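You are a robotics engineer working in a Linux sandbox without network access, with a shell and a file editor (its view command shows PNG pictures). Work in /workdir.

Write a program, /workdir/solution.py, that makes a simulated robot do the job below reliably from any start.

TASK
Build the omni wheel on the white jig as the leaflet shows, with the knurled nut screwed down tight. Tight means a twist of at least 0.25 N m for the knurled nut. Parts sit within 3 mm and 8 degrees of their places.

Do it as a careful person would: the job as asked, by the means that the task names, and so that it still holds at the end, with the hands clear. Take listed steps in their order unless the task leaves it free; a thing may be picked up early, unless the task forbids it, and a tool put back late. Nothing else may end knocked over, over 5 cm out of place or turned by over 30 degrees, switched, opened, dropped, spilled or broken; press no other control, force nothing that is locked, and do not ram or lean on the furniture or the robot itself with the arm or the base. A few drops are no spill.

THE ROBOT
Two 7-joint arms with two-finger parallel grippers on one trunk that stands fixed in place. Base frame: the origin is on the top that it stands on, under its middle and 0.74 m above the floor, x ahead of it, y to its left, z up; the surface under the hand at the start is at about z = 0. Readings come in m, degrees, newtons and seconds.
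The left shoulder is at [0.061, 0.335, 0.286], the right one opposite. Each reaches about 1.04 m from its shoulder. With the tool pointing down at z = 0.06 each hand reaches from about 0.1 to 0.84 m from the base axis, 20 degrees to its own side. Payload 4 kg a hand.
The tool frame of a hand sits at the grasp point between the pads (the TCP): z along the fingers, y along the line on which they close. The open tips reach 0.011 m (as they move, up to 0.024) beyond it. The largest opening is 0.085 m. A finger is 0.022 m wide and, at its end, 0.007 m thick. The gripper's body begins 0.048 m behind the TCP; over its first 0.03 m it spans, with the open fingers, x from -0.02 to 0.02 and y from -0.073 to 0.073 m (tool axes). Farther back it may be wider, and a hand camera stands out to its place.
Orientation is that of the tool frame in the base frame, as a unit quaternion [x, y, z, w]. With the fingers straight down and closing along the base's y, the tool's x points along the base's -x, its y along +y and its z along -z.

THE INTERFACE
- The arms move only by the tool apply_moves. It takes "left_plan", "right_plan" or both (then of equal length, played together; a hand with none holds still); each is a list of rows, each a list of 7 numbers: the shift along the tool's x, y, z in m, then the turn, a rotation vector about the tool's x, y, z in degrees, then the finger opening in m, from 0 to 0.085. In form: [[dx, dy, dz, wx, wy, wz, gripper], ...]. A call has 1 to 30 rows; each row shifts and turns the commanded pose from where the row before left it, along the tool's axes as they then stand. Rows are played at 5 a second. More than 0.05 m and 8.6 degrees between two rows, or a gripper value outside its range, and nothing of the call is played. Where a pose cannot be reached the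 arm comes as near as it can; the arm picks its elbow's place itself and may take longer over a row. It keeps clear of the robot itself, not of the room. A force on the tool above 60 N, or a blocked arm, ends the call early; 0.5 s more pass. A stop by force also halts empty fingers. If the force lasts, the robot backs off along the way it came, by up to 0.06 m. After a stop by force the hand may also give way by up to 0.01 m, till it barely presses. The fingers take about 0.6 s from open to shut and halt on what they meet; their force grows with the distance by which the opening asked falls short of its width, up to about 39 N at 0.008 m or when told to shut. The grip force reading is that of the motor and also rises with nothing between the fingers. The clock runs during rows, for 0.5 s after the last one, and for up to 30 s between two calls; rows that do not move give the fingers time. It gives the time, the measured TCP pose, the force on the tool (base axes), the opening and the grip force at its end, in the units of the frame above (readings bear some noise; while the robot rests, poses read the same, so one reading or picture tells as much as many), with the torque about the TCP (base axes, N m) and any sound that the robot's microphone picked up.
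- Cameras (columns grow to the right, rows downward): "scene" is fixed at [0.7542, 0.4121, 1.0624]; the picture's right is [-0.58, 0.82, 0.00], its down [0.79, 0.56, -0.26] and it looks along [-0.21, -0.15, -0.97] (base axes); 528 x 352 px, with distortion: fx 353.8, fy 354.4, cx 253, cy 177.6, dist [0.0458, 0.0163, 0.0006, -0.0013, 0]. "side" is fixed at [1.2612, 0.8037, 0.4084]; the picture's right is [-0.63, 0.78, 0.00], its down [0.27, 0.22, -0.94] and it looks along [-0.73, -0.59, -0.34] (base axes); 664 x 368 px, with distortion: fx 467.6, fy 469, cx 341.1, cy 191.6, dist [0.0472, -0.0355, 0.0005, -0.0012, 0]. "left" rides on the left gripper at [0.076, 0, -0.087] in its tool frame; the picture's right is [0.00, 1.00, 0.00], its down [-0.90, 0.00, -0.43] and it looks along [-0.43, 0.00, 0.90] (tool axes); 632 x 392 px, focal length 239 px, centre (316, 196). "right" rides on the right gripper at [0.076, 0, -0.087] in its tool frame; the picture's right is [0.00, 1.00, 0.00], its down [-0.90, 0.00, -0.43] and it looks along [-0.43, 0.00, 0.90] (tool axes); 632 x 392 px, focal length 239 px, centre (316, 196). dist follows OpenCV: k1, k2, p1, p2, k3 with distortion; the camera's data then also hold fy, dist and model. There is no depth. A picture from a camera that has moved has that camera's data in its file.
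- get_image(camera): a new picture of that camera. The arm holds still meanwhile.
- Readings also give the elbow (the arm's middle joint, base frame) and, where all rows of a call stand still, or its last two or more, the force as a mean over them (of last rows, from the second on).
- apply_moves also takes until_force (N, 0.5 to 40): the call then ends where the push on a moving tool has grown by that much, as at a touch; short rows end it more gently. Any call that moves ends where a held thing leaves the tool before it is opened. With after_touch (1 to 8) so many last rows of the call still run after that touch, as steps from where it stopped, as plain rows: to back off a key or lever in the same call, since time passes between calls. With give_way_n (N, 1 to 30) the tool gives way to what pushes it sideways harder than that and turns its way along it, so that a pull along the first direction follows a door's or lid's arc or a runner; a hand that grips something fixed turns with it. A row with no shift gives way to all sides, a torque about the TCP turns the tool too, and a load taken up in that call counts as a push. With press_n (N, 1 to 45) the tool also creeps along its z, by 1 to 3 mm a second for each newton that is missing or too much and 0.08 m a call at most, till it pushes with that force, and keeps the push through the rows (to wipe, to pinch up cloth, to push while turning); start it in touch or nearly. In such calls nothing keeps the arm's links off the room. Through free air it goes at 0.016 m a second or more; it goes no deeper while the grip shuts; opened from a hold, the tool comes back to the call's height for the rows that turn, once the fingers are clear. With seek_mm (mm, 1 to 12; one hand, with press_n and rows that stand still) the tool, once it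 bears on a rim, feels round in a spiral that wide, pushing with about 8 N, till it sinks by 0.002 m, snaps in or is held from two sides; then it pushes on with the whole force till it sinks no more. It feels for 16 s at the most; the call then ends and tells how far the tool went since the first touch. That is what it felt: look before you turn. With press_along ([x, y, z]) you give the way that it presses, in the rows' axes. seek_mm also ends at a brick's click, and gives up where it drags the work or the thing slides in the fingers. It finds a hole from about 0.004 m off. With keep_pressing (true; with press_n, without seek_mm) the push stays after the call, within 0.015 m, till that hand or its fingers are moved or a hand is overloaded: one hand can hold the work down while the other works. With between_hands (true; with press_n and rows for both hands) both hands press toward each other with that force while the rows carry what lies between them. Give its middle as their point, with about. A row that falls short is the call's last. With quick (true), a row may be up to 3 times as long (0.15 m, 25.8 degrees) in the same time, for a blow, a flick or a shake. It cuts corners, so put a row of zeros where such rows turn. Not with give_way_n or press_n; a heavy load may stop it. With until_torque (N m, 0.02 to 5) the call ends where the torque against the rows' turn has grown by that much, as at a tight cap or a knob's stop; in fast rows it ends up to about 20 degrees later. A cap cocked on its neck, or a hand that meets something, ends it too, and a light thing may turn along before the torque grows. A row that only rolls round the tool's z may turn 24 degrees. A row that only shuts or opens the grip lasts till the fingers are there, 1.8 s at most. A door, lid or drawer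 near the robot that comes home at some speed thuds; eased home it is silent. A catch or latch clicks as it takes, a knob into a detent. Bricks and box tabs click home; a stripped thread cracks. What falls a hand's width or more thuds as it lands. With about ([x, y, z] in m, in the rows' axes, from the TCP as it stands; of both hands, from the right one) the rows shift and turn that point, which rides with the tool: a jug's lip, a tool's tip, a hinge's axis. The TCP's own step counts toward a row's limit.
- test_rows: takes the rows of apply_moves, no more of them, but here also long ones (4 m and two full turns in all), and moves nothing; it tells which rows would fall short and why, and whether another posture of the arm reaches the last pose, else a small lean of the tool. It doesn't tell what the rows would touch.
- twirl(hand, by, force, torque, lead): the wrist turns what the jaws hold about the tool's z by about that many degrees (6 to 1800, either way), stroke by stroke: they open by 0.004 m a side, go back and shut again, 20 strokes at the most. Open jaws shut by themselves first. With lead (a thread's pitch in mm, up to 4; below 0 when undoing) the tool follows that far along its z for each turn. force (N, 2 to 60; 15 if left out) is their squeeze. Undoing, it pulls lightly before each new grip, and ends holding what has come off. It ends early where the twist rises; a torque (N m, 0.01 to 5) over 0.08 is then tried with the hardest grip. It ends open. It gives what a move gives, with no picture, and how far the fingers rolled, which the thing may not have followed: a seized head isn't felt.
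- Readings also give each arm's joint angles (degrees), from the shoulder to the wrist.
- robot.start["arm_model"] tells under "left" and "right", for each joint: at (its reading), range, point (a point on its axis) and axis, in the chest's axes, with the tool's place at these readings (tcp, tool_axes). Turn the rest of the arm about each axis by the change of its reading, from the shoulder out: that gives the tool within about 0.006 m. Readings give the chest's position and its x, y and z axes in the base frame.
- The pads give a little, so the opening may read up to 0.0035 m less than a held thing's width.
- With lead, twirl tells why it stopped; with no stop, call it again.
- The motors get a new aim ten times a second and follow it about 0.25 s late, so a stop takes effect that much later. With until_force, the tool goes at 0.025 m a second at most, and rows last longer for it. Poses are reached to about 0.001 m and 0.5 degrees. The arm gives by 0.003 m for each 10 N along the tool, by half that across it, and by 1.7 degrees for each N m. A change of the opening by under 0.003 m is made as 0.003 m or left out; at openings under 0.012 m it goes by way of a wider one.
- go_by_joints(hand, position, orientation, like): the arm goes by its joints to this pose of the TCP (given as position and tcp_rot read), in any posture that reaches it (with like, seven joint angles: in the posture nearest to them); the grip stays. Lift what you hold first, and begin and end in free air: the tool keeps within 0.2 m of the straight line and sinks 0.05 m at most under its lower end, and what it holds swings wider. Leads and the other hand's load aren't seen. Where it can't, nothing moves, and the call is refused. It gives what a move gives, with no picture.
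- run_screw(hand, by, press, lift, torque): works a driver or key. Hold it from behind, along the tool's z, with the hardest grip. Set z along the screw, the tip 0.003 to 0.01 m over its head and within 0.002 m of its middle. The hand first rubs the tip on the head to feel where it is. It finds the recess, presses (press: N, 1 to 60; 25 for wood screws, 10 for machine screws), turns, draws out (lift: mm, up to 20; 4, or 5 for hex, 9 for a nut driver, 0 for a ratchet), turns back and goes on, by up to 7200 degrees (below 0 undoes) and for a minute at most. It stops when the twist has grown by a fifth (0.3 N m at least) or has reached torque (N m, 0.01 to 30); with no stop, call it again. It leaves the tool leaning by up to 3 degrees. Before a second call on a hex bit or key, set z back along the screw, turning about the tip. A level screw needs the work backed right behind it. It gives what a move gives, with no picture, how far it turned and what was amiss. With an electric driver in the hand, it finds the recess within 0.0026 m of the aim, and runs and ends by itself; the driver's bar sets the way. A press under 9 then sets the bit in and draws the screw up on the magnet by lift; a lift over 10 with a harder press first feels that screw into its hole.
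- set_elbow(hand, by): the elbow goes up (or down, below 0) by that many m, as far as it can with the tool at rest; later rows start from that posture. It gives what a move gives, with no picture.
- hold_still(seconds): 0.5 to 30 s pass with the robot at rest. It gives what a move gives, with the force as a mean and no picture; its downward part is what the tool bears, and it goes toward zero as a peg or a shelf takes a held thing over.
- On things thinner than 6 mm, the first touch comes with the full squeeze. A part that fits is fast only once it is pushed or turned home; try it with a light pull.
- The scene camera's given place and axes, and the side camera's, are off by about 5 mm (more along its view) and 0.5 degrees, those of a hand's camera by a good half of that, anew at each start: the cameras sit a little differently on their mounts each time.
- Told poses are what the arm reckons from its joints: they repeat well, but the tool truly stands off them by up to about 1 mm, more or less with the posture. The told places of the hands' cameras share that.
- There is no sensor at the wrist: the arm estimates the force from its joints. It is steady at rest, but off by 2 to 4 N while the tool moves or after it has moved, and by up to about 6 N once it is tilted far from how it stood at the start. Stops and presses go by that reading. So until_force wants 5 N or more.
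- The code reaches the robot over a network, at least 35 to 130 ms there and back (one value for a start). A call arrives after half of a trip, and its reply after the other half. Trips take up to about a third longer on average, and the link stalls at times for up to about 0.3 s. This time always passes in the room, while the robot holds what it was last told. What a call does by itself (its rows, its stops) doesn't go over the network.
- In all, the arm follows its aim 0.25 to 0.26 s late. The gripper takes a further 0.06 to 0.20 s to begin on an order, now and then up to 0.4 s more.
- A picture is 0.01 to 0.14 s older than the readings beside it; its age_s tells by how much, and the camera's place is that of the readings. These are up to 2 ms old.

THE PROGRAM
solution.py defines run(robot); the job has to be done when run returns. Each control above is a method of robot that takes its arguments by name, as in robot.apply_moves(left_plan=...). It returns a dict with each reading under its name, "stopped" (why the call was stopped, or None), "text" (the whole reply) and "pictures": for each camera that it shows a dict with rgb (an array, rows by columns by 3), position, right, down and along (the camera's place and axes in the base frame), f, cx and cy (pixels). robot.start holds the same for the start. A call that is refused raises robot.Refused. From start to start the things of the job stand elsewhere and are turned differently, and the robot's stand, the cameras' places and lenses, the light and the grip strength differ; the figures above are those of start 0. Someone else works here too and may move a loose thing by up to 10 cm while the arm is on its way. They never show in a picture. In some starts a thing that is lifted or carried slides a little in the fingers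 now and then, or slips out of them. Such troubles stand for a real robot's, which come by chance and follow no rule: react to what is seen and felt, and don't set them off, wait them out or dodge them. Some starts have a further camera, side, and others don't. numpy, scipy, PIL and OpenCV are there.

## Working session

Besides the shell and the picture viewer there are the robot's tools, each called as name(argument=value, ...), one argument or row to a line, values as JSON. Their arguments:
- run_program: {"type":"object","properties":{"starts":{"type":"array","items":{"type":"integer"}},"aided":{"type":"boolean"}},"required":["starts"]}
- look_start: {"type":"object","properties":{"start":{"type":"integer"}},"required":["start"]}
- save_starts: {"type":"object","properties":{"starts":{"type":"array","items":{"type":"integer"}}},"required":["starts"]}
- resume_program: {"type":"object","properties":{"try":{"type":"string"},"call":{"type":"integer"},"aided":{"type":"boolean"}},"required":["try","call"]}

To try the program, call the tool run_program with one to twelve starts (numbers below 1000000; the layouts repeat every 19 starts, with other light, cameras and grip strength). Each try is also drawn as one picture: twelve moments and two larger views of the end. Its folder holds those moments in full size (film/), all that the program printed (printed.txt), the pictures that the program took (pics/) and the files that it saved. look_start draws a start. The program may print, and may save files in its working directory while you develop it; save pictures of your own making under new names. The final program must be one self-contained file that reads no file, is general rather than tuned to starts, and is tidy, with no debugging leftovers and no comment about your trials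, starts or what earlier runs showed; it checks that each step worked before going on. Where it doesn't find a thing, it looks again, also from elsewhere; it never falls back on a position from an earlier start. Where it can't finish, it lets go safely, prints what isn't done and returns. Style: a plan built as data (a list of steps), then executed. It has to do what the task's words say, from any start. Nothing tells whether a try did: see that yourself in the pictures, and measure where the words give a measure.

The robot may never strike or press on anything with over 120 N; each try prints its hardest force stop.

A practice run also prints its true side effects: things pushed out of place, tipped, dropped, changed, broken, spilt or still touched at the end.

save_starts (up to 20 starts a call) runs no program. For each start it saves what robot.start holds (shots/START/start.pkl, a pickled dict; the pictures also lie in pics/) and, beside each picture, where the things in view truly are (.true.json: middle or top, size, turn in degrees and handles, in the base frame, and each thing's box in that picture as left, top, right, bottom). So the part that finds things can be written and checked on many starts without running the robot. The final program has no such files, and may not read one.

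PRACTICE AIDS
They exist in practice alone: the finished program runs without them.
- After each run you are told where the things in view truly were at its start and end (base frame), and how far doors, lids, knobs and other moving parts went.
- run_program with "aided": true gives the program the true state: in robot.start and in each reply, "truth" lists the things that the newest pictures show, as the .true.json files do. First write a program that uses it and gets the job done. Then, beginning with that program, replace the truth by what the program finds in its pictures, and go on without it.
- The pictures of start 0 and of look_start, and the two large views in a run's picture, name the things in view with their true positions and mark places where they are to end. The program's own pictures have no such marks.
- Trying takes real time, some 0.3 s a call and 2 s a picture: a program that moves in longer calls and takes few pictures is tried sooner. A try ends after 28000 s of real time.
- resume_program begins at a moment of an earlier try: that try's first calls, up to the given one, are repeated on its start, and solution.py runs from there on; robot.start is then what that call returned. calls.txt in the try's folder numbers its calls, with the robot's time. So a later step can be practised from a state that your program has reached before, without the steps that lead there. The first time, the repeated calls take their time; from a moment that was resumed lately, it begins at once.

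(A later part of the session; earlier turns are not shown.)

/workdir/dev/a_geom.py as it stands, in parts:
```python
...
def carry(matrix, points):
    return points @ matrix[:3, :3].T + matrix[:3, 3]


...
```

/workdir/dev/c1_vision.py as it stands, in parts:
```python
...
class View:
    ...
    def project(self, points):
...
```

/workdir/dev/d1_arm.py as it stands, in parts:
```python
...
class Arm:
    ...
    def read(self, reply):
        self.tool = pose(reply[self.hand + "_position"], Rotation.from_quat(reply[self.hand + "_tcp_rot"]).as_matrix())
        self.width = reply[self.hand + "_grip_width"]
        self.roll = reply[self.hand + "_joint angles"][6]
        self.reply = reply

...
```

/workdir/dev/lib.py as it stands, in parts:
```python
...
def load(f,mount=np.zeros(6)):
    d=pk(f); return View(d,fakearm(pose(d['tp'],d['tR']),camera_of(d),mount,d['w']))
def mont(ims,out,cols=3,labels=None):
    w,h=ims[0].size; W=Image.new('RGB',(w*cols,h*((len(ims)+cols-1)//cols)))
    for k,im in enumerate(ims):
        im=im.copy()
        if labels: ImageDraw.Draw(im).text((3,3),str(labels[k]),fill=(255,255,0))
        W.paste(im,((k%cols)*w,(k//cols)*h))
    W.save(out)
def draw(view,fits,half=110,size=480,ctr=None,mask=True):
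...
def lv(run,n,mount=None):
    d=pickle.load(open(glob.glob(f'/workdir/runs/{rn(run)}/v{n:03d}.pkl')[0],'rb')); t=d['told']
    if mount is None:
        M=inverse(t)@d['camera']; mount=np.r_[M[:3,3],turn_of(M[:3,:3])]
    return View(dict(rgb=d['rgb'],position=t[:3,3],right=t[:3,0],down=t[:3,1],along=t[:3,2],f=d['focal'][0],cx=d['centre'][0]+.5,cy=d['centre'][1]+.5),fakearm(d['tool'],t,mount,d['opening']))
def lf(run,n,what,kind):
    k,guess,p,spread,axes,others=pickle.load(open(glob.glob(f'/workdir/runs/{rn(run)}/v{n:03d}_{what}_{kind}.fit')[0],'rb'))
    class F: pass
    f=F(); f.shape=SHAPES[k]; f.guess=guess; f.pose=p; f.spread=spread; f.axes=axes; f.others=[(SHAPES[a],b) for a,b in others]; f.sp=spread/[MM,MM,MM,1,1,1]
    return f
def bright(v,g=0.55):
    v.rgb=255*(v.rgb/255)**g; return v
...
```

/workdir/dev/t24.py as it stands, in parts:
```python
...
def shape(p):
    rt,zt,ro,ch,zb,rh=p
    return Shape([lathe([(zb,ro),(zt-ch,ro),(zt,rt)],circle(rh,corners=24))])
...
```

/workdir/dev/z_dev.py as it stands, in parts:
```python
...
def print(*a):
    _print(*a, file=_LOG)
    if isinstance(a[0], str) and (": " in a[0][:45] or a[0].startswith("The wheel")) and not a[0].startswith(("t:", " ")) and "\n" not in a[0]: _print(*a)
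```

```bash
cd /workdir; for s in 400 401 402 403 404 405 406 407 408 409 410 412; do echo "== $s: $(grep -h 'gripped nut' runs/030_start$s/log.txt | sed 's/.* w / w /' | cut -c1-20 | tr '\n' ' ')"; grep -h twirl runs/030_start$s/log.txt | cut -c1-200 | head -15 | sed 's/\[.*torque asked.*'"'"', /ASKED /' | cut -c1-150; done | head -120
```

```text
== 400:  w 0.0381 g 30.8 t 4  w 0.0381 g 30.7 t 4 
    twirl 360 0.45 [None, 466.0, 360.0, 3, [-0.1, 0.0, 2.2]]
    twirl 720 0.45 [None, 535.0, 720.0, 6, [-0.8, -0.9, 2.4]]
    twirl 720 0.45 [None, 602.6, 720.0, 6, [1.0, -0.7, 0.6]]
    twirl 720 0.45 ASKED 638.2, 226.0, 4, [0.3, -0.2, -0.8]]
    twirl 513 0.45 ASKED 658.1, 11.0, 2, [1.1, -0.2, -0.4]]
    twirl 360 0.45 ASKED 678.5, 11.0, 2, [0.8, -0.5, 0.1]]
== 401:  w 0.0371 g 32.1 t 4  w 0.0368 g 32.6 t 4 
    twirl 360 0.45 [None, 501.9, 360.0, 3, [0.0, -0.7, -0.1]]
    twirl 720 0.45 [None, 572.2, 720.0, 6, [0.8, -1.0, 0.3]]
    twirl 720 0.45 [None, 639.9, 720.0, 6, [1.5, -1.4, 0.2]]
    twirl 360 0.45 ASKED 677.2, 252.0, 4, [0.2, 0.6, -0.1]]
    twirl 360 0.45 ASKED 698.8, 23.0, 2, [0.1, 0.0, -0.2]]
    twirl 360 0.45 ASKED 719.0, 8.0, 2, [1.2, 0.0, -0.2]]
== 402:  w 0.037 g 33.8 t 42  w 0.037 g 34.1 t 44 
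    twirl 360 0.45 [None, 474.4, 360.0, 3, [-1.8, -0.6, -1.9]]
    twirl 720 0.45 [None, 542.9, 720.0, 6, [-1.5, 0.2, -1.0]]
    twirl 720 0.45 [None, 610.4, 720.0, 6, [-0.6, -0.3, -1.1]]
    twirl 720 0.45 ASKED 646.5, 251.0, 4, [-1.8, -0.7, -1.0]]
    twirl 720 0.45 ASKED 667.9, 20.0, 2, [-1.8, 0.0, -0.3]]
    twirl 720 0.45 ASKED 688.9, 23.0, 2, [-1.3, -0.5, -1.9]]
== 403:  w 0.0377 g 34.7 t 4 
    twirl 360 0.45 [None, 435.9, 360.0, 3, [-1.2, -0.4, 1.2]]
    twirl 720 0.45 [None, 504.8, 720.0, 6, [-2.1, -0.4, 2.6]]
    twirl 720 0.45 [None, 571.8, 720.0, 6, [-1.1, 0.1, 2.0]]
    twirl 720 0.45 ASKED 607.5, 226.0, 4, [-0.5, -0.4, 1.2]]
    twirl 570 0.45 ASKED 628.4, 27.0, 2, [-1.7, 2.7, 2.4]]
    twirl 413 0.45 ASKED 648.8, 23.0, 2, [-1.1, 0.7, 0.6]]
== 404:  w 0.0377 g 31.2 t 4  w 0.0377 g 32.0 t 4 
    twirl 360 0.45 [None, 516.7, 360.0, 3, [0.3, -0.9, 0.2]]
    twirl 720 0.45 [None, 585.9, 720.0, 6, [0.8, -0.8, -1.5]]
    twirl 720 0.45 [None, 653.1, 720.0, 6, [-0.2, 0.1, -0.9]]
    twirl 720 0.45 ASKED 689.0, 226.0, 4, [0.2, 0.0, -1.5]]
    twirl 522 0.45 ASKED 710.0, 23.0, 2, [0.6, 0.4, -0.5]]
    twirl 360 0.45 ASKED 730.0, 8.0, 2, [0.5, 0.0, -0.9]]
== 405:  w 0.0376 g 31.1 t 4  w 0.0376 g 31.3 t 4 
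    twirl 360 0.45 [None, 481.7, 360.0, 3, [-1.8, -1.2, 0.5]]
    twirl 720 0.45 [None, 550.9, 720.0, 6, [-1.3, -0.1, 0.4]]
    twirl 720 0.45 [None, 618.1, 720.0, 6, [-1.3, -0.1, -0.2]]
    twirl 720 0.45 ASKED 654.2, 252.0, 4, [-0.2, -0.9, -1.2]]
    twirl 639 0.45 ASKED 674.8, 11.0, 2, [0.1, -0.6, 0.7]]
    twirl 360 0.45 ASKED 694.9, 11.0, 2, [-0.8, -0.4, 0.7]]
== 406:  w 0.0375 g 29.7 t 4 
    twirl 360 0.45 [None, 479.5, 360.0, 3, [-0.9, -0.9, 0.6]]
    twirl 720 0.45 [None, 549.6, 720.0, 6, [0.2, -1.3, 0.9]]
    twirl 720 0.45 [None, 616.8, 720.0, 6, [-0.5, -0.7, -0.2]]
    twirl 720 0.45 ASKED 652.8, 226.0, 4, [-0.2, -0.9, 0.7]]
    twirl 720 0.45 ASKED 672.3, 3.0, 2, [-0.5, -1.0, 0.6]]
    twirl 708 0.45 ASKED 691.9, 8.0, 2, [-0.1, -1.2, -0.3]]
== 407:  w 0.0377 g 31.4 t 4  w 0.0377 g 31.9 t 4 
    twirl 360 0.45 [None, 503.6, 360.0, 3, [2.1, -1.1, -0.6]]
    twirl 720 0.45 [None, 573.1, 720.0, 6, [0.9, -0.6, 0.3]]
    twirl 720 0.45 [None, 640.4, 720.0, 6, [1.2, -2.3, 1.1]]
    twirl 720 0.45 ASKED 676.3, 226.0, 4, [2.9, -1.4, 0.2]]
    twirl 720 0.45 ASKED 695.7, 3.0, 2, [0.5, -0.8, -0.3]]
    twirl 360 0.45 ASKED 717.1, 29.0, 2, [0.9, -1.3, -0.3]]
== 408:  w 0.0377 g 23.7 t 4  w 0.0377 g 24.3 t 4 
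    twirl 360 0.45 [None, 502.8, 360.0, 3, [-1.0, 1.7, 0.0]]
    twirl 720 0.45 [None, 572.3, 720.0, 6, [-2.1, 2.5, 1.2]]
    twirl 720 0.45 [None, 639.8, 720.0, 6, [-0.9, 0.9, 0.9]]
    twirl 720 0.45 ASKED 686.8, 260.0, 5, [-0.6, 2.0, 0.0]]
    twirl 546 0.45 ASKED 727.4, 192.0, 4, [0.1, 1.0, -0.8]]
    twirl 516 0.45 [None, 787.2, 516.0, 5, [0.4, 0.5, 0.0]]
    twirl 371 0.45 [None, 831.4, 371.0, 4, [-1.3, 1.2, 0.4]]
    twirl 372 0.45 ASKED 894.5, 333.0, 6, [-0.6, 2.2, -0.3]]
    twirl 387 0.45 ASKED 921.0, 82.0, 3, [-0.4, 2.5, 0.8]]
    twirl 370 0.45 ASKED 962.0, 218.0, 4, [-0.1, 2.2, 1.1]]
== 409:  w 0.0372 g 24.3 t 4  w 0.0372 g 24.5 t 4 
    twirl 360 0.45 [None, 509.3, 360.0, 3, [-0.4, 2.7, 0.0]]
    twirl 720 0.45 [None, 578.9, 720.0, 6, [-0.2, 3.3, -1.0]]
    twirl 720 0.45 [None, 646.1, 720.0, 6, [0.7, 1.2, 0.1]]
    twirl 360 0.45 ASKED 683.1, 252.0, 4, [-0.4, 1.4, -0.5]]
    twirl 360 0.45 ASKED 702.9, 2.0, 2, [0.6, 1.0, 0.1]]
    twirl 360 0.45 ASKED 724.2, 30.0, 2, [2.1, 1.6, 0.8]]
== 410:  w 0.0381 g 40.6 t 4  w 0.0381 g 40.7 t 4 
    twirl 360 0.45 [None, 476.6, 360.0, 3, [2.3, -0.5, -1.8]]
    twirl 720 0.45 [None, 546.0, 720.0, 6, [0.0, -1.1, -1.0]]
    twirl 720 0.45 [None, 613.2, 720.0, 6, [0.5, -1.1, -3.6]]
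    twirl 360 0.45 ASKED 648.9, 226.0, 4, [-1.2, -1.2, -2.4]]
    twirl 360 0.45 ASKED 668.0, 2.0, 2, [0.7, -0.6, -2.0]]
    twirl 360 0.45 ASKED 687.3, 2.0, 2, [2.0, -0.6, -2.0]]
== 412:  w 0.0381 g 26.4 t 4  w 0.0375 g 26.3 t 4  w 0.0373 g 27.1 t 5  w 0.0375 g 27.4 t 5 
    twirl 360 0.45 [None, 584.2, 360.0, 3, [0.0, 0.0, -1.1]]
    twirl 720 0.45 [None, 651.4, 720.0, 5, [-0.1, 0.5, -2.4]]
    twirl 651 0.45 [None, 709.5, 650.0, 5, [0.0, -0.2, -0.6]]
    twirl 360 0.45 [None, 752.7, 360.0, 4, [0.5, -0.2, -0.7]]
    twirl 360 0.45 [None, 793.3, 360.0, 4, [0.1, 0.7, -0.6]]
    twirl 360 0.45 [None, 834.0, 360.0, 4, [0.5, 0.6, -0.6]]
    twirl 360 0.45 [None, 874.4, 360.0, 4, [0.8, -0.1, -1.6]]
    twirl 360 0.45 [None, 915.0, 360.0, 4, [0.6, 1.2, -0.9]]
    twirl 360 0.45 [None, 955.9, 360.0, 4, [0.6, 0.3, -0.5]]
    twirl 360 0.45 [None, 996.5, 360.0, 4, [1.3, 1.1, -1.6]]
    twirl 360 0.3 [None, 1037.0, 360.0, 4, [0.4, -0.6, -1.6]]
    twirl 360 0.3 [None, 1077.7, 360.0, 4, [0.0, 1.2, -0.8]]
    twirl 360 0.3 [None, 1118.3, 360.0, 4, [1.0, 0.1, -1.1]]
    twirl 360 0.3 [None, 1158.9, 360.0, 4, [1.1, 0.1, -0.5]]
    twirl 360 0.45 [None, 1199.3, 360.0, 3, [1.2, -0.5, -1.4]]
```

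```bash
cd /workdir; grep -h "nut touches" runs/030_*/log.txt runs/020_*/log.txt; sed -n '/v70 measure/,/v77 measure/p' runs/030_start412/log.txt | cut -c1-200; cat > /tmp/v.py <<'E'
exec(open('/workdir/dev/lib.py').read())
ims=[];L=[]
for n,w in ((71,'held'),(73,'measure'),(74,'measure'),(75,'measure'),(76,'measure'),(90,'measure')):
    v=lv('030_start412',n); f=lf('030_start412',n,w,'nut')
    ims.append(draw(v,f,half=70)); L.append(n)
mont(ims,'/tmp/m.png',3,L)
E
python3 /tmp/v.py
```

```text
   nut touches at [0.83619416 0.02549291 2.13772184]
   nut touches at [ 1.15209181 -0.11136804  2.64477713]
   nut touches at [-1.11965309  0.78824443  1.92510722]
   nut touches at [ 0.43830338 -0.07074132  2.02472818]
   nut touches at [ 0.14544556 -0.32944892  1.72419766]
   nut touches at [1.00829586 0.16447797 1.68427264]
   nut touches at [-0.19767754  0.23186346  2.53131393]
   nut touches at [0.31317544 0.29044599 1.560262  ]
   nut touches at [-0.00828883  0.09553415  1.71262707]
   nut touches at [ 1.14265022 -0.32506605  2.87521494]
   nut touches at [-0.05395601  0.21836316  1.52292105]
   nut touches at [  0.76873734   0.06984602 -10.81261244]
   nut touches at [ 0.14843089 -0.00368492  1.86363244]
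   nut touches at [-0.3099424  -0.30921441  0.56946287]
   nut touches at [-0.04924418 -0.76393016  0.58979586]
   nut touches at [-0.32997698 -0.09112685  0.39643998]
   nut touches at [ 0.10905558 -1.03441115 -0.45651847]
   nut touches at [-0.22583272  0.28281793  0.66821732]
   nut touches at [-0.09998568  0.07098216  0.52589937]
   nut touches at [-0.13509792 -0.34825594  0.9481614 ]
   nut touches at [-0.62565358  0.15725543  0.33249614]
   nut touches at [-0.15693953 -0.32546979 -0.13953774]
   nut touches at [ 0.03203306 -0.94350974  1.07399591]
   nut touches at [-0.13160313 -0.45013557  0.7099638 ]
  v70 measure nut [700.3 113.9  -0.1] yaw 5.2 d [ 0.2 -1.1 -0.1  0.   0.   0. ] q 0.40 n 139
    down 0.008  err [-0.5 -0.   0.6] F [0.3, -0.7, -1.4] w 0.0543 g 0.1 t 548.9 
    down 0.0  err [0.2 0.2 0.9] F [1.4, 0.1, -0.4] w 0.0543 g 0.1 t 549.9 
    gripped nut (0, 0) err [-0.1 -0.   0.4] F [0.5, 0.3, -0.8] w 0.0375 g 27.4 t 551.5 [ 18  66  -1  46   1  68 -54]
  v71 held nut [475.7 182.8  94. ] yaw 4.8 d [ 0.4  0.   2.1  0.  -2.  -0. ] q 0.39 n 104
  v71 wide nut [476.1 183.3  96.4] yaw 4.3 d [-0.8 -0.1 -0.1  0.  12.5  0. ] q 0.37 n 93
  v71 measure hub [505.3 201.9  19.2] yaw 34.8 d [ 0.1 -0.3 -0.  -0.  -0.   0.2] q 0.44 n 134
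   nut touches at [  0.76873734   0.06984602 -10.81261244]
    twirl 360 0.45 [None, 584.2, 360.0, 3, [0.0, 0.0, -1.1]]
  v72 measure nut [504.7 202.5  79.9] yaw 34.7 d [-0.3  0.8 -0.3 -0.   0.  -0. ] q 0.26 n 130
      rejected
  v73 measure nut [505.1 202.2  79.9] yaw 34.8 d [-0.1  0.3 -0.4 -0.  -0.1 -0. ] q 0.41 n 135
   seat miss [-0.08  0.27 -0.37]
STEP nut screwed down tight 591.7
  v74 measure nut [504.9 201.6  79.3] yaw 0.0 d [-0.2 -0.5 -0.6  0.   0.   0. ] q 0.40 n 133
    down 0.008  err [-0.4 -0.  -0.5] F [-0.3, 1.0, -1.4] w 0.054 g 0.0 t 595.8 
    down 0.0  err [-0.1 -0.4  0.2] F [-0.2, -0.6, 0.2] w 0.054 g 0.1 t 596.8 
    twirl 720 0.45 [None, 651.4, 720.0, 5, [-0.1, 0.5, -2.4]]
  v75 measure nut [504.1 200.7  72.7] yaw 0.0 d [-0.8 -0.9 -3.1  0.   0.   0. ] q 0.47 n 133
    down 0.008  err [ 0.1 -0.1  0.3] F [0.7, 1.1, -1.4] w 0.054 g 0.0 t 659.7 
    down 0.0  err [-0.   0.2  0.4] F [0.2, -0.2, -0.7] w 0.054 g 0.0 t 660.7 
    twirl 651 0.45 [None, 709.5, 650.0, 5, [0.0, -0.2, -0.6]]
  v76 measure nut [503.8 201.   70.3] yaw 0.0 d [-0.3  0.3 -1.   0.   0.   0. ] q 0.48 n 130
    down 0.008  err [ 0.2  0.2 -0.1] F [0.5, 0.4, -0.2] w 0.0537 g 0.1 t 718.8 
    down 0.0  err [-0.1  0.2 -0.2] F [0.6, -0.3, -0.5] w 0.0537 g 0.0 t 719.8 
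    twirl 360 0.45 [None, 752.7, 360.0, 4, [0.5, -0.2, -0.7]]
  v77 measure nut [504.  200.   70.3] yaw 0.0 d [ 0.2 -1.   0.   0.   0.   0. ] q 0.46 n 130
```

View /tmp/m.png

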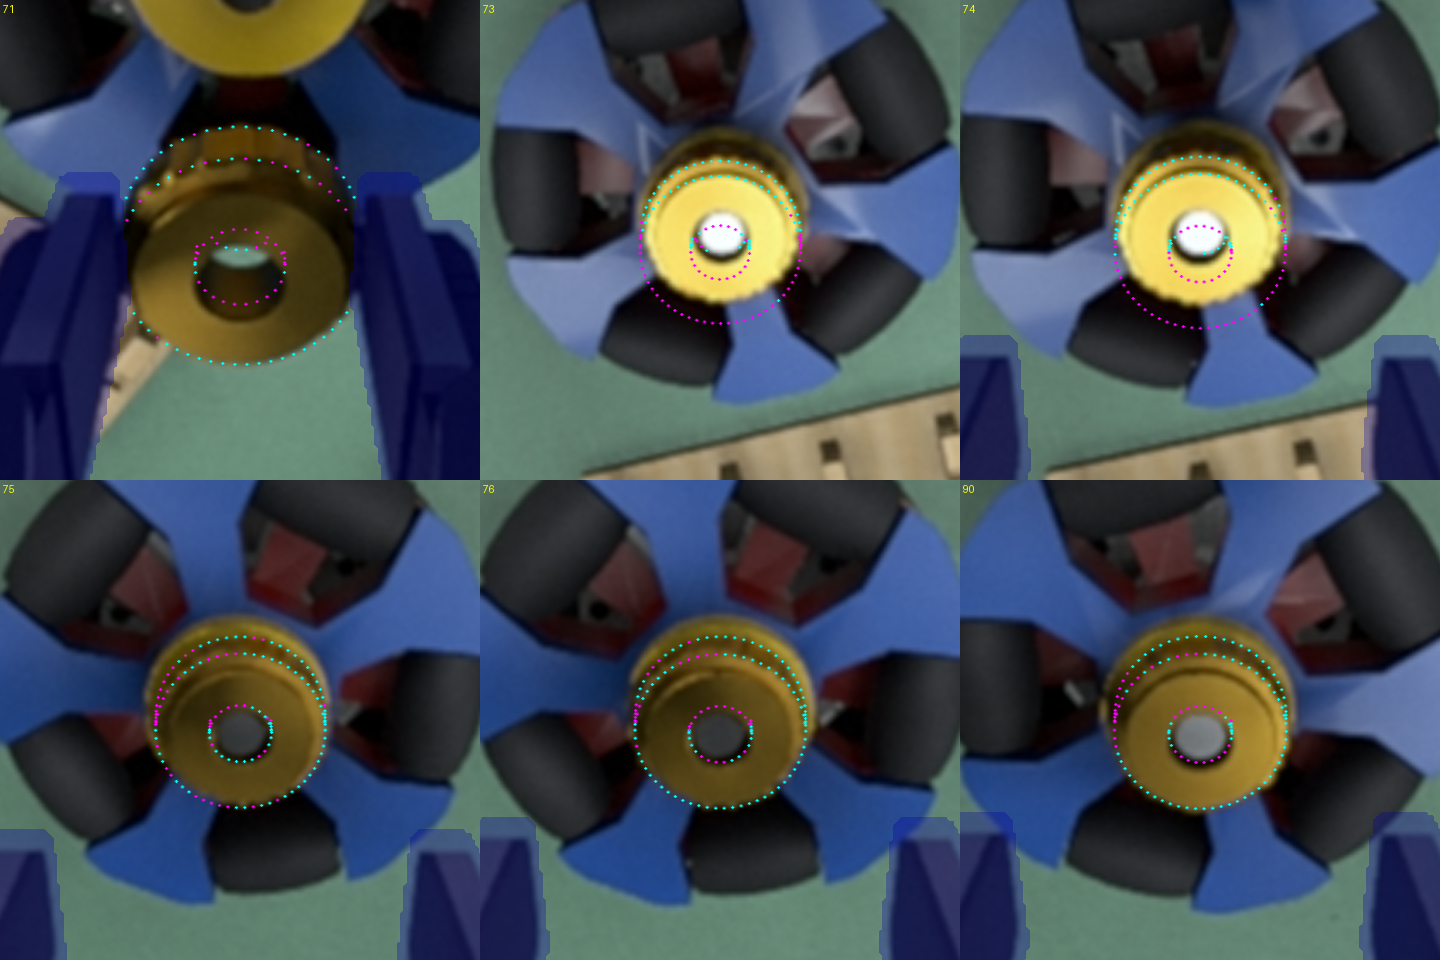

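```bash
cd /workdir; cat > /tmp/v.py <<'E'
exec(open('/workdir/dev/lib.py').read())
ims=[];L=[]
for n,w in ((58,'measure'),(63,'measure'),(68,'measure'),(69,'held'),(70,'measure'),(71,'held')):
    v=bright(lv('030_start412',n),0.7); f=lf('030_start412',n,w,'nut')
    ims.append(draw(v,[],half=45,ctr=v.project(carry(f.pose,f.shape.middle)),mask=False)); L.append(n)
mont(ims,'/tmp/m.png',3,L)
E
python3 /tmp/v.py; grep -h -B3 -A3 "left the tool" runs/01[23]_*/log.txt runs/020_*/log.txt | cut -c1-220; grep -h "gripped nut" runs/01[23]_*/log.txt runs/0[23]0_*/log.txt | cut -c1-30 | sort | uniq -c
```

```text
left joints allow a turn about the tool's z of: [140.0, -330.0]
chest position: [-0.0, 0.0, 0.2859]
chest axes: [[1.0, 0.0, 0.0], [0.0, 1.0, 0.0], [0.0, 0.0, 1.0]]
stopped in row 3 (left hand): the held thing left the tool; the commanded pose is now the measured one
hub plate on the jig: the part slipped out of the fingers
leaflet 0.8525964021682739 [ 0.558 -0.176  0.   ] -178.00000000000003
     id [('washer', 0.49), ('nut', 0.68)]
--
    down 0.008  err [ 0.4 -0.4 -0.4] F [0.1, 0.9, 2.7] w 0.0541 t 421.6 
    down 0.0  err [-0.2 -0.5  0.1] F [0.4, 1.7, 1.4] w 0.0541 t 422.6 
    gripped nut (15,) err [-0.1 -0.2  0. ] F [0.9, 1.5, 0.9] w 0.0368 t 424.4 [ 73  33 -10 144  10  19 -17]
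    stopped in row 3 (right hand): the held thing left the tool; the commanded pose is now the measured one [ 0.0785 -0.1654  0.0686] 0.0256 426.7
nut started on the stud: the part slipped out of the fingers
  snap v57
  v58 measure nut [ 495.3 -201.9   80.6] yaw 1.0 d [0. 0. 0. 0. 0. 0.] q 0.00 n 0
      3     gripped nut (0, 0) err [ 0
      1     gripped nut (0, 0) err [ 1
      5     gripped nut (0, 0) err [-0
      3     gripped nut (0, 0) err [0.
      1     gripped nut (0,) err [ 0. 
      4     gripped nut (0,) err [ 0.1
      1     gripped nut (0,) err [ 0.2
      4     gripped nut (0,) err [ 0.3
      1     gripped nut (0,) err [ 0.8
      3     gripped nut (0,) err [-0. 
      3     gripped nut (0,) err [-0.1
      2     gripped nut (0,) err [-0.3
      1     gripped nut (0,) err [-0.4
      1     gripped nut (0,) err [-0.6
      1     gripped nut (0,) err [0.1 
      1     gripped nut (0,) err [0.2 
      1     gripped nut (0,) err [0.4 
      1     gripped nut (0,) err [0.5 
      1     gripped nut (15, 1) err [0
      1     gripped nut (15,) err [-0.
      1     gripped nut (18,) err [0. 
      1     gripped nut (21, 1) err [ 
      1     gripped nut (21,) err [ 0.
      1     gripped nut (24,) err [-0.
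      1     gripped nut (27, 1) err [-
      1     gripped nut (3, 1) err [ 0
      1     gripped nut (3,) err [-0.6
      1     gripped nut (30, 1) err [-
      1     gripped nut (33, 1) err [ 
      1     gripped nut (33, 1) err [-
      2     gripped nut (33,) err [-0.
      1     gripped nut (36, 1) err [-
      2     gripped nut (36,) err [ 0.
      1     gripped nut (39, 1) err [-
      1     gripped nut (39,) err [ 0.
      1     gripped nut (39,) err [0.3
      1     gripped nut (42, 1) err [ 
      1     gripped nut (42, 1) err [-
      1     gripped nut (42,) err [ 0.
      1     gripped nut (42,) err [0.4
      1     gripped nut (48, 1) err [-
      2     gripped nut (48,) err [ 0.
      2     gripped nut (48,) err [-0.
```

View /tmp/m.png

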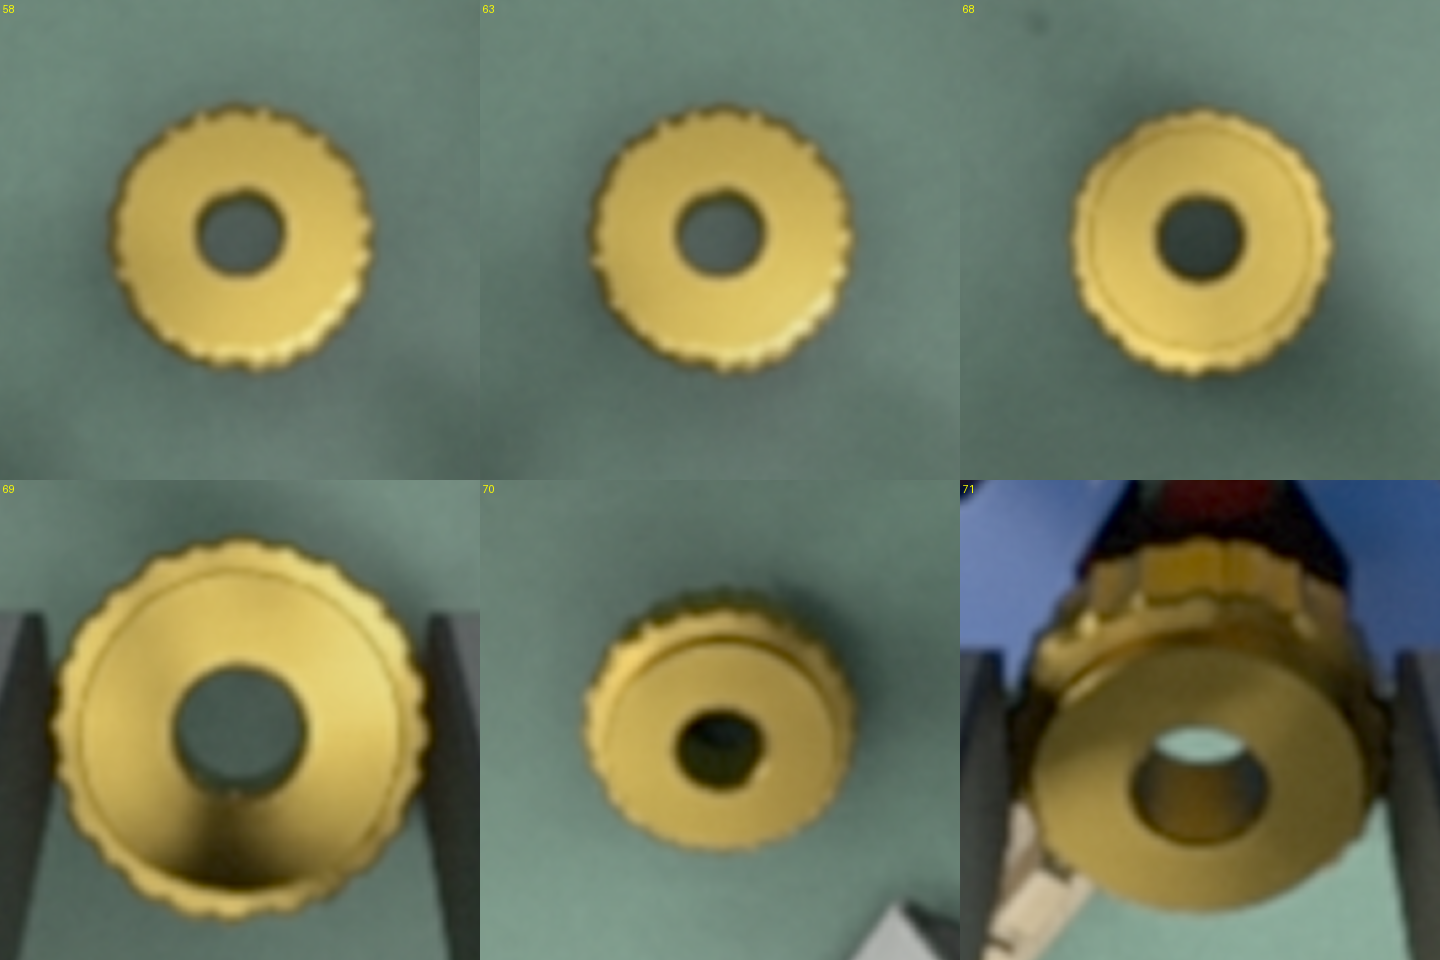

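```bash
cd /workdir; python3 - <<'E'
import pickle,glob
d=pickle.load(open(sorted(glob.glob('/workdir/shots/*/start.pkl'))[0],'rb'))
for j in d['arm_model']['left']['joints'] if isinstance(d['arm_model']['left'],dict) and 'joints' in d['arm_model']['left'] else [d['arm_model']['left']]: print(j)
E
grep -n "" runs/030_start412/calls.txt | sed -n '345,420p' | cut -c1-140
```

```text
{'at': [13.0, 13.62, 30.3, 91.71, -6.97, 76.46, -161.8], 'range': [[-175.0, 175.0], [-126.0, 126.0], [-175.0, 175.0], [2.0, 145.0], [-175.0, 175.0], [-117.0, 117.0], [-175.0, 175.0]], 'point': [[0.06, 0.33, -0.1283], [0.0612, 0.3352, 0.0], [0.1109, 0.3303, 0.2045], [0.161, 0.3131, 0.4082], [0.3553, 0.3705, 0.359], [0.4533, 0.4025, 0.3344], [0.4536, 0.4026, 0.167]], 'axis': [[0.0, 0.0, -1.0], [0.2249, 0.9744, 0.0], [0.2294, -0.053, 0.9719], [-0.2836, 0.9515, 0.1188], [0.9238, 0.3044, -0.2323], [-0.3127, 0.9498, 0.0008], [0.0016, 0.0014, -1.0]], 'slides': [False, False, False, False, False, False, False], 'tcp': [0.4538, 0.4028, 0.0249], 'tool_axes': [[-1.0, -0.0005, -0.0016], [-0.0005, 1.0, 0.0014], [0.0016, 0.0014, -1.0]]}
345:345 475.3 s apply_moves
346:346 475.5 s get_image
347:347 477.4 s apply_moves
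348:348 477.5 s get_image
349:349 488.0 s apply_moves
350:350 488.1 s get_image
351:351 489.7 s apply_moves
352:352 490.9 s apply_moves
353:353 492.1 s apply_moves
354:354 493.5 s apply_moves
355:355 494.8 s apply_moves
356:356 495.9 s apply_moves
357:357 496.1 s get_image
358:358 496.2 s get_image
359:359 497.7 s apply_moves
360:360 499.1 s apply_moves
361:361 505.0 s apply_moves
362:362 507.0 s go_by_joints
363:363 509.1 s apply_moves
364:364 509.2 s get_image
365:365 511.3 s apply_moves
366:366 511.4 s get_image
367:367 513.4 s apply_moves
368:368 513.5 s get_image
369:369 522.8 s apply_moves
370:370 522.9 s get_image
371:371 524.2 s apply_moves
372:372 525.5 s apply_moves
373:373 526.5 s apply_moves
374:374 527.9 s apply_moves
375:375 529.2 s apply_moves
376:376 530.4 s apply_moves
377:377 534.2 s apply_moves
378:378 534.3 s get_image
379:379 535.5 s apply_moves
380:380 536.8 s apply_moves
381:381 537.8 s apply_moves
382:382 538.8 s apply_moves
383:383 540.1 s apply_moves
384:384 541.5 s apply_moves
385:385 542.9 s apply_moves
386:386 546.1 s apply_moves
387:387 546.2 s get_image
388:388 547.7 s apply_moves
389:389 548.9 s apply_moves
390:390 549.9 s apply_moves
391:391 551.5 s apply_moves
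392:392 552.7 s apply_moves
393:393 554.0 s apply_moves
394:394 556.9 s apply_moves
395:395 557.0 s get_image
396:396 558.3 s apply_moves
397:397 559.4 s apply_moves
398:398 561.6 s apply_moves
399:399 584.2 s twirl
400:400 585.6 s apply_moves
401:401 587.0 s apply_moves
402:402 587.1 s get_image
403:403 591.7 s apply_moves
404:404 591.9 s get_image
405:405 593.1 s apply_moves
406:406 593.2 s get_image
407:407 594.5 s apply_moves
408:408 595.8 s apply_moves
409:409 596.8 s apply_moves
410:410 651.4 s twirl
411:411 652.8 s apply_moves
412:412 654.1 s apply_moves
413:413 657.0 s apply_moves
414:414 657.2 s get_image
415:415 658.5 s apply_moves
416:416 659.7 s apply_moves
417:417 660.7 s apply_moves
418:418 709.5 s twirl
419:419 711.0 s apply_moves
420:420 712.2 s apply_moves
```

```bash
cd /workdir; grep -B1 "ODD tilt" runs/02[1-7]_*/log.txt | grep -A1 "measure nut" | cut -c1-170; grep "INJECT.*nut" runs/02*/log.txt
```

```text
runs/021_start307/log.txt:INJECT lift nut at [ 0.077 -0.17   0.04 ]
runs/023_start300/log.txt:INJECT carry nut at [0.444 0.077 0.062]
runs/023_start307/log.txt:INJECT carry nut at [ 0.117 -0.091  0.06 ]
runs/023_start316/log.txt:INJECT lift nut at [0.765 0.219 0.041]
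runs/024_start321/log.txt:INJECT lift nut at [0.637 0.2   0.04 ]
```

```bash
cd /workdir; for r in 021_start307 023_start300 023_start307 023_start316 024_start321; do echo == $r; sed -n '/INJECT.*nut/,/nut touches/p' runs/$r/log.txt | grep -v "down 0\|lower " | cut -c1-150 | head -16; done
```

```text
== 021_start307
INJECT lift nut at [ 0.077 -0.17   0.04 ]
    None [ 0.078  -0.1654  0.0695] 0.0 540.3
nut started on the stud: the part slipped out of the fingers
  snap v84
  v85 measure nut [ 494.5 -202.1   80.6] yaw 0.9 d [0. 0. 0. 0. 0. 0.] q 0.00 n 0
      rejected
  v86 measure nut [ 496.8 -201.8   79.9] yaw 1.0 d [ 2.3  0.3 -0.7 -0.   0.1  0.1] q 0.19 n 132
      rejected
  v87 measure nut [ 495.6 -203.7   80. ] yaw 0.9 d [ 1.1 -1.6 -0.6  0.   0.  -0. ] q 0.19 n 133
      rejected
  v88 measure nut [ 494.8 -200.4   80.4] yaw 1.0 d [ 0.4  1.7 -0.2 -0.1  0.   0. ] q 0.21 n 134
      rejected
leaflet 0.8738830089569092 [0.515 0.162 0.   ] 0.0
     id [('washer', 0.46), ('nut', 0.52)]
survey [] [('nut', 47, -145, 0, 0)]
  v92 measure nut [  47.6 -148.8    0. ] yaw 0.0 d [ 0.6 -4.2  0.   0.   0.   0. ] q 0.21 n 132
== 023_start300
INJECT carry nut at [0.444 0.077 0.062]
    None [0.4432 0.0769 0.0899] 0.0 913.4
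nut started on the stud: the part slipped out of the fingers
  snap v152
  v153 measure nut [506.8 201.1  80.2] yaw 36.0 d [ 1.1 -1.6 -0.7  0.  -0.   0. ] q 0.16 n 126
      rejected
  v154 measure nut [503.8 203.4  81.5] yaw 36.0 d [-0.   2.   0.7 -0.1 -0.   0. ] q 0.14 n 138
      rejected
  v155 measure nut [504.8 200.2  81.3] yaw 36.0 d [-1.  -1.2  0.5  0.  -0.   0. ] q 0.13 n 137
      rejected
  v156 measure nut [505.1 199.4  80. ] yaw 35.9 d [-1.3 -2.  -0.9  0.  -0.1 -0. ] q 0.19 n 128
      rejected
leaflet 0.8164746761322021 [ 0.552 -0.146  0.   ] -176.00000000000003
     id [('washer', 0.59), ('nut', 0.73)]
survey [] [('nut', 442, 77, 0, 0)]
  v160 measure nut [444.1  76.6   0.1] yaw 0.0 d [ 2.  -0.8  0.1  0.   0.   0. ] q 0.51 n 135
== 023_start307
INJECT carry nut at [ 0.117 -0.091  0.06 ]
    None [ 0.1187 -0.0863  0.0899] 0.0 811.0
nut started on the stud: the part slipped out of the fingers
  snap v138
  v139 measure nut [ 495.5 -201.4   81.6] yaw -1.6 d [0. 0. 0. 0. 0. 0.] q 0.00 n 0
      rejected
  v140 measure nut [ 496.9 -200.8   80.9] yaw -1.6 d [ 1.4  0.7 -0.7 -0.   0.   0. ] q 0.19 n 128
      rejected
  v141 measure nut [ 496.3 -203.6   80.6] yaw -1.6 d [ 0.8 -2.1 -1.  -0.   0.  -0. ] q 0.19 n 128
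      rejected
  v142 measure nut [ 495.1 -199.9   81. ] yaw -1.6 d [-0.5  1.5 -0.6 -0.  -0.  -0. ] q 0.21 n 128
      rejected
leaflet 0.8694702386856079 [0.515 0.162 0.   ] 0.0
     id [('washer', 0.6), ('nut', 0.78)]
survey [] [('nut', 120, -90, 0, 0)]
  v146 measure nut [119.3 -89.4   0. ] yaw 0.0 d [-0.5  0.3  0.   0.   0.   0. ] q 0.47 n 142
== 023_start316
INJECT lift nut at [0.765 0.219 0.041]
    None [0.7639 0.2186 0.0688] 0.0 795.0
nut started on the stud: the part slipped out of the fingers
  snap v132
  v133 measure nut [554.5 201.3  80.3] yaw 36.4 d [0. 0. 0. 0. 0. 0.] q 0.00 n 0
      rejected
  v134 measure nut [555.6 201.2  79.9] yaw 36.5 d [ 0.8 -0.7 -0.3  0.   0.   0. ] q 0.13 n 131
      rejected
  v135 measure nut [554.3 199.4  81.1] yaw 36.5 d [-1.4 -1.4  0.9  0.1 -0.   0. ] q 0.13 n 138
      rejected
  v136 measure nut [553.6 200.   79.8] yaw 36.4 d [-1.5 -0.5 -0.5  0.  -0.  -0. ] q 0.19 n 129
      rejected
leaflet 0.8098783493041992 [ 0.462 -0.166  0.   ] 172.0
     id [('washer', 0.52), ('nut', 0.72)]
survey [] [('nut', 763, 219, 0, 0)]
  v140 measure nut [762.8 219.3  -0. ] yaw 0.0 d [-0.2  0.4 -0.   0.   0.   0. ] q 0.01 n 141
== 024_start321
INJECT lift nut at [0.637 0.2   0.04 ]
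    None [0.6372 0.1993 0.0676] 0.0 698.8
nut started on the stud: the part slipped out of the fingers
  snap v101
leaflet 0.8151125311851501 [ 0.477 -0.131  0.   ] -176.00000000000003
     id [('washer', 0.41), ('nut', 0.54)]
survey [] [('nut', 635, 201, 0, 0)]
  v105 measure nut [637.  198.9   0. ] yaw 0.0 d [ 2.3 -1.9  0.   0.   0.   0. ] q 0.37 n 140
    gripped nut (0, True) err [ 0.7 -0.4 -0.3] F [-0.3, 1.2, 2.6] w 0.0372 g 21.7 t 718.0 [-140  -75 -104   72  -72   82  -62]
  v106 held nut [501.9 166.9  97.2] yaw -7.1 d [ 0.2  1.1 -0.9 -0.1 -0.3 -0. ] q 0.56 n 98
  v106 wide nut [501.7 167.   97.2] yaw -7.1 d [ 0.2  0.8 -0.9  0.  -0.2 -0. ] q 0.51 n 100
  v106 measure hub [504.7 201.9  19.6] yaw 39.2 d [ 0.   0.7 -0.  -0.   0.   1.5] q 0.31 n 112
   nut touches at [ 0.17483175 -0.31118524  2.9733409 ]
```

```bash
cd /workdir; cat > /tmp/v.py <<'E'
exec(open('/workdir/dev/lib.py').read())
ims=[];L=[]
for r,n in (('021_start307',92),('023_start300',160),('023_start307',146),('023_start316',140),('024_start321',105),('024_start321',106)):
    v=bright(lv(r,n),0.7); f=lf(r,n,'measure' if n!=106 else 'held','nut')
    ims.append(draw(v,[],half=55,ctr=v.project(carry(f.pose,f.shape.middle)),mask=False)); L.append((r,n))
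mont(ims,'/tmp/m.png',3,L)
E
python3 /tmp/v.py
```

```text
(no output)
```

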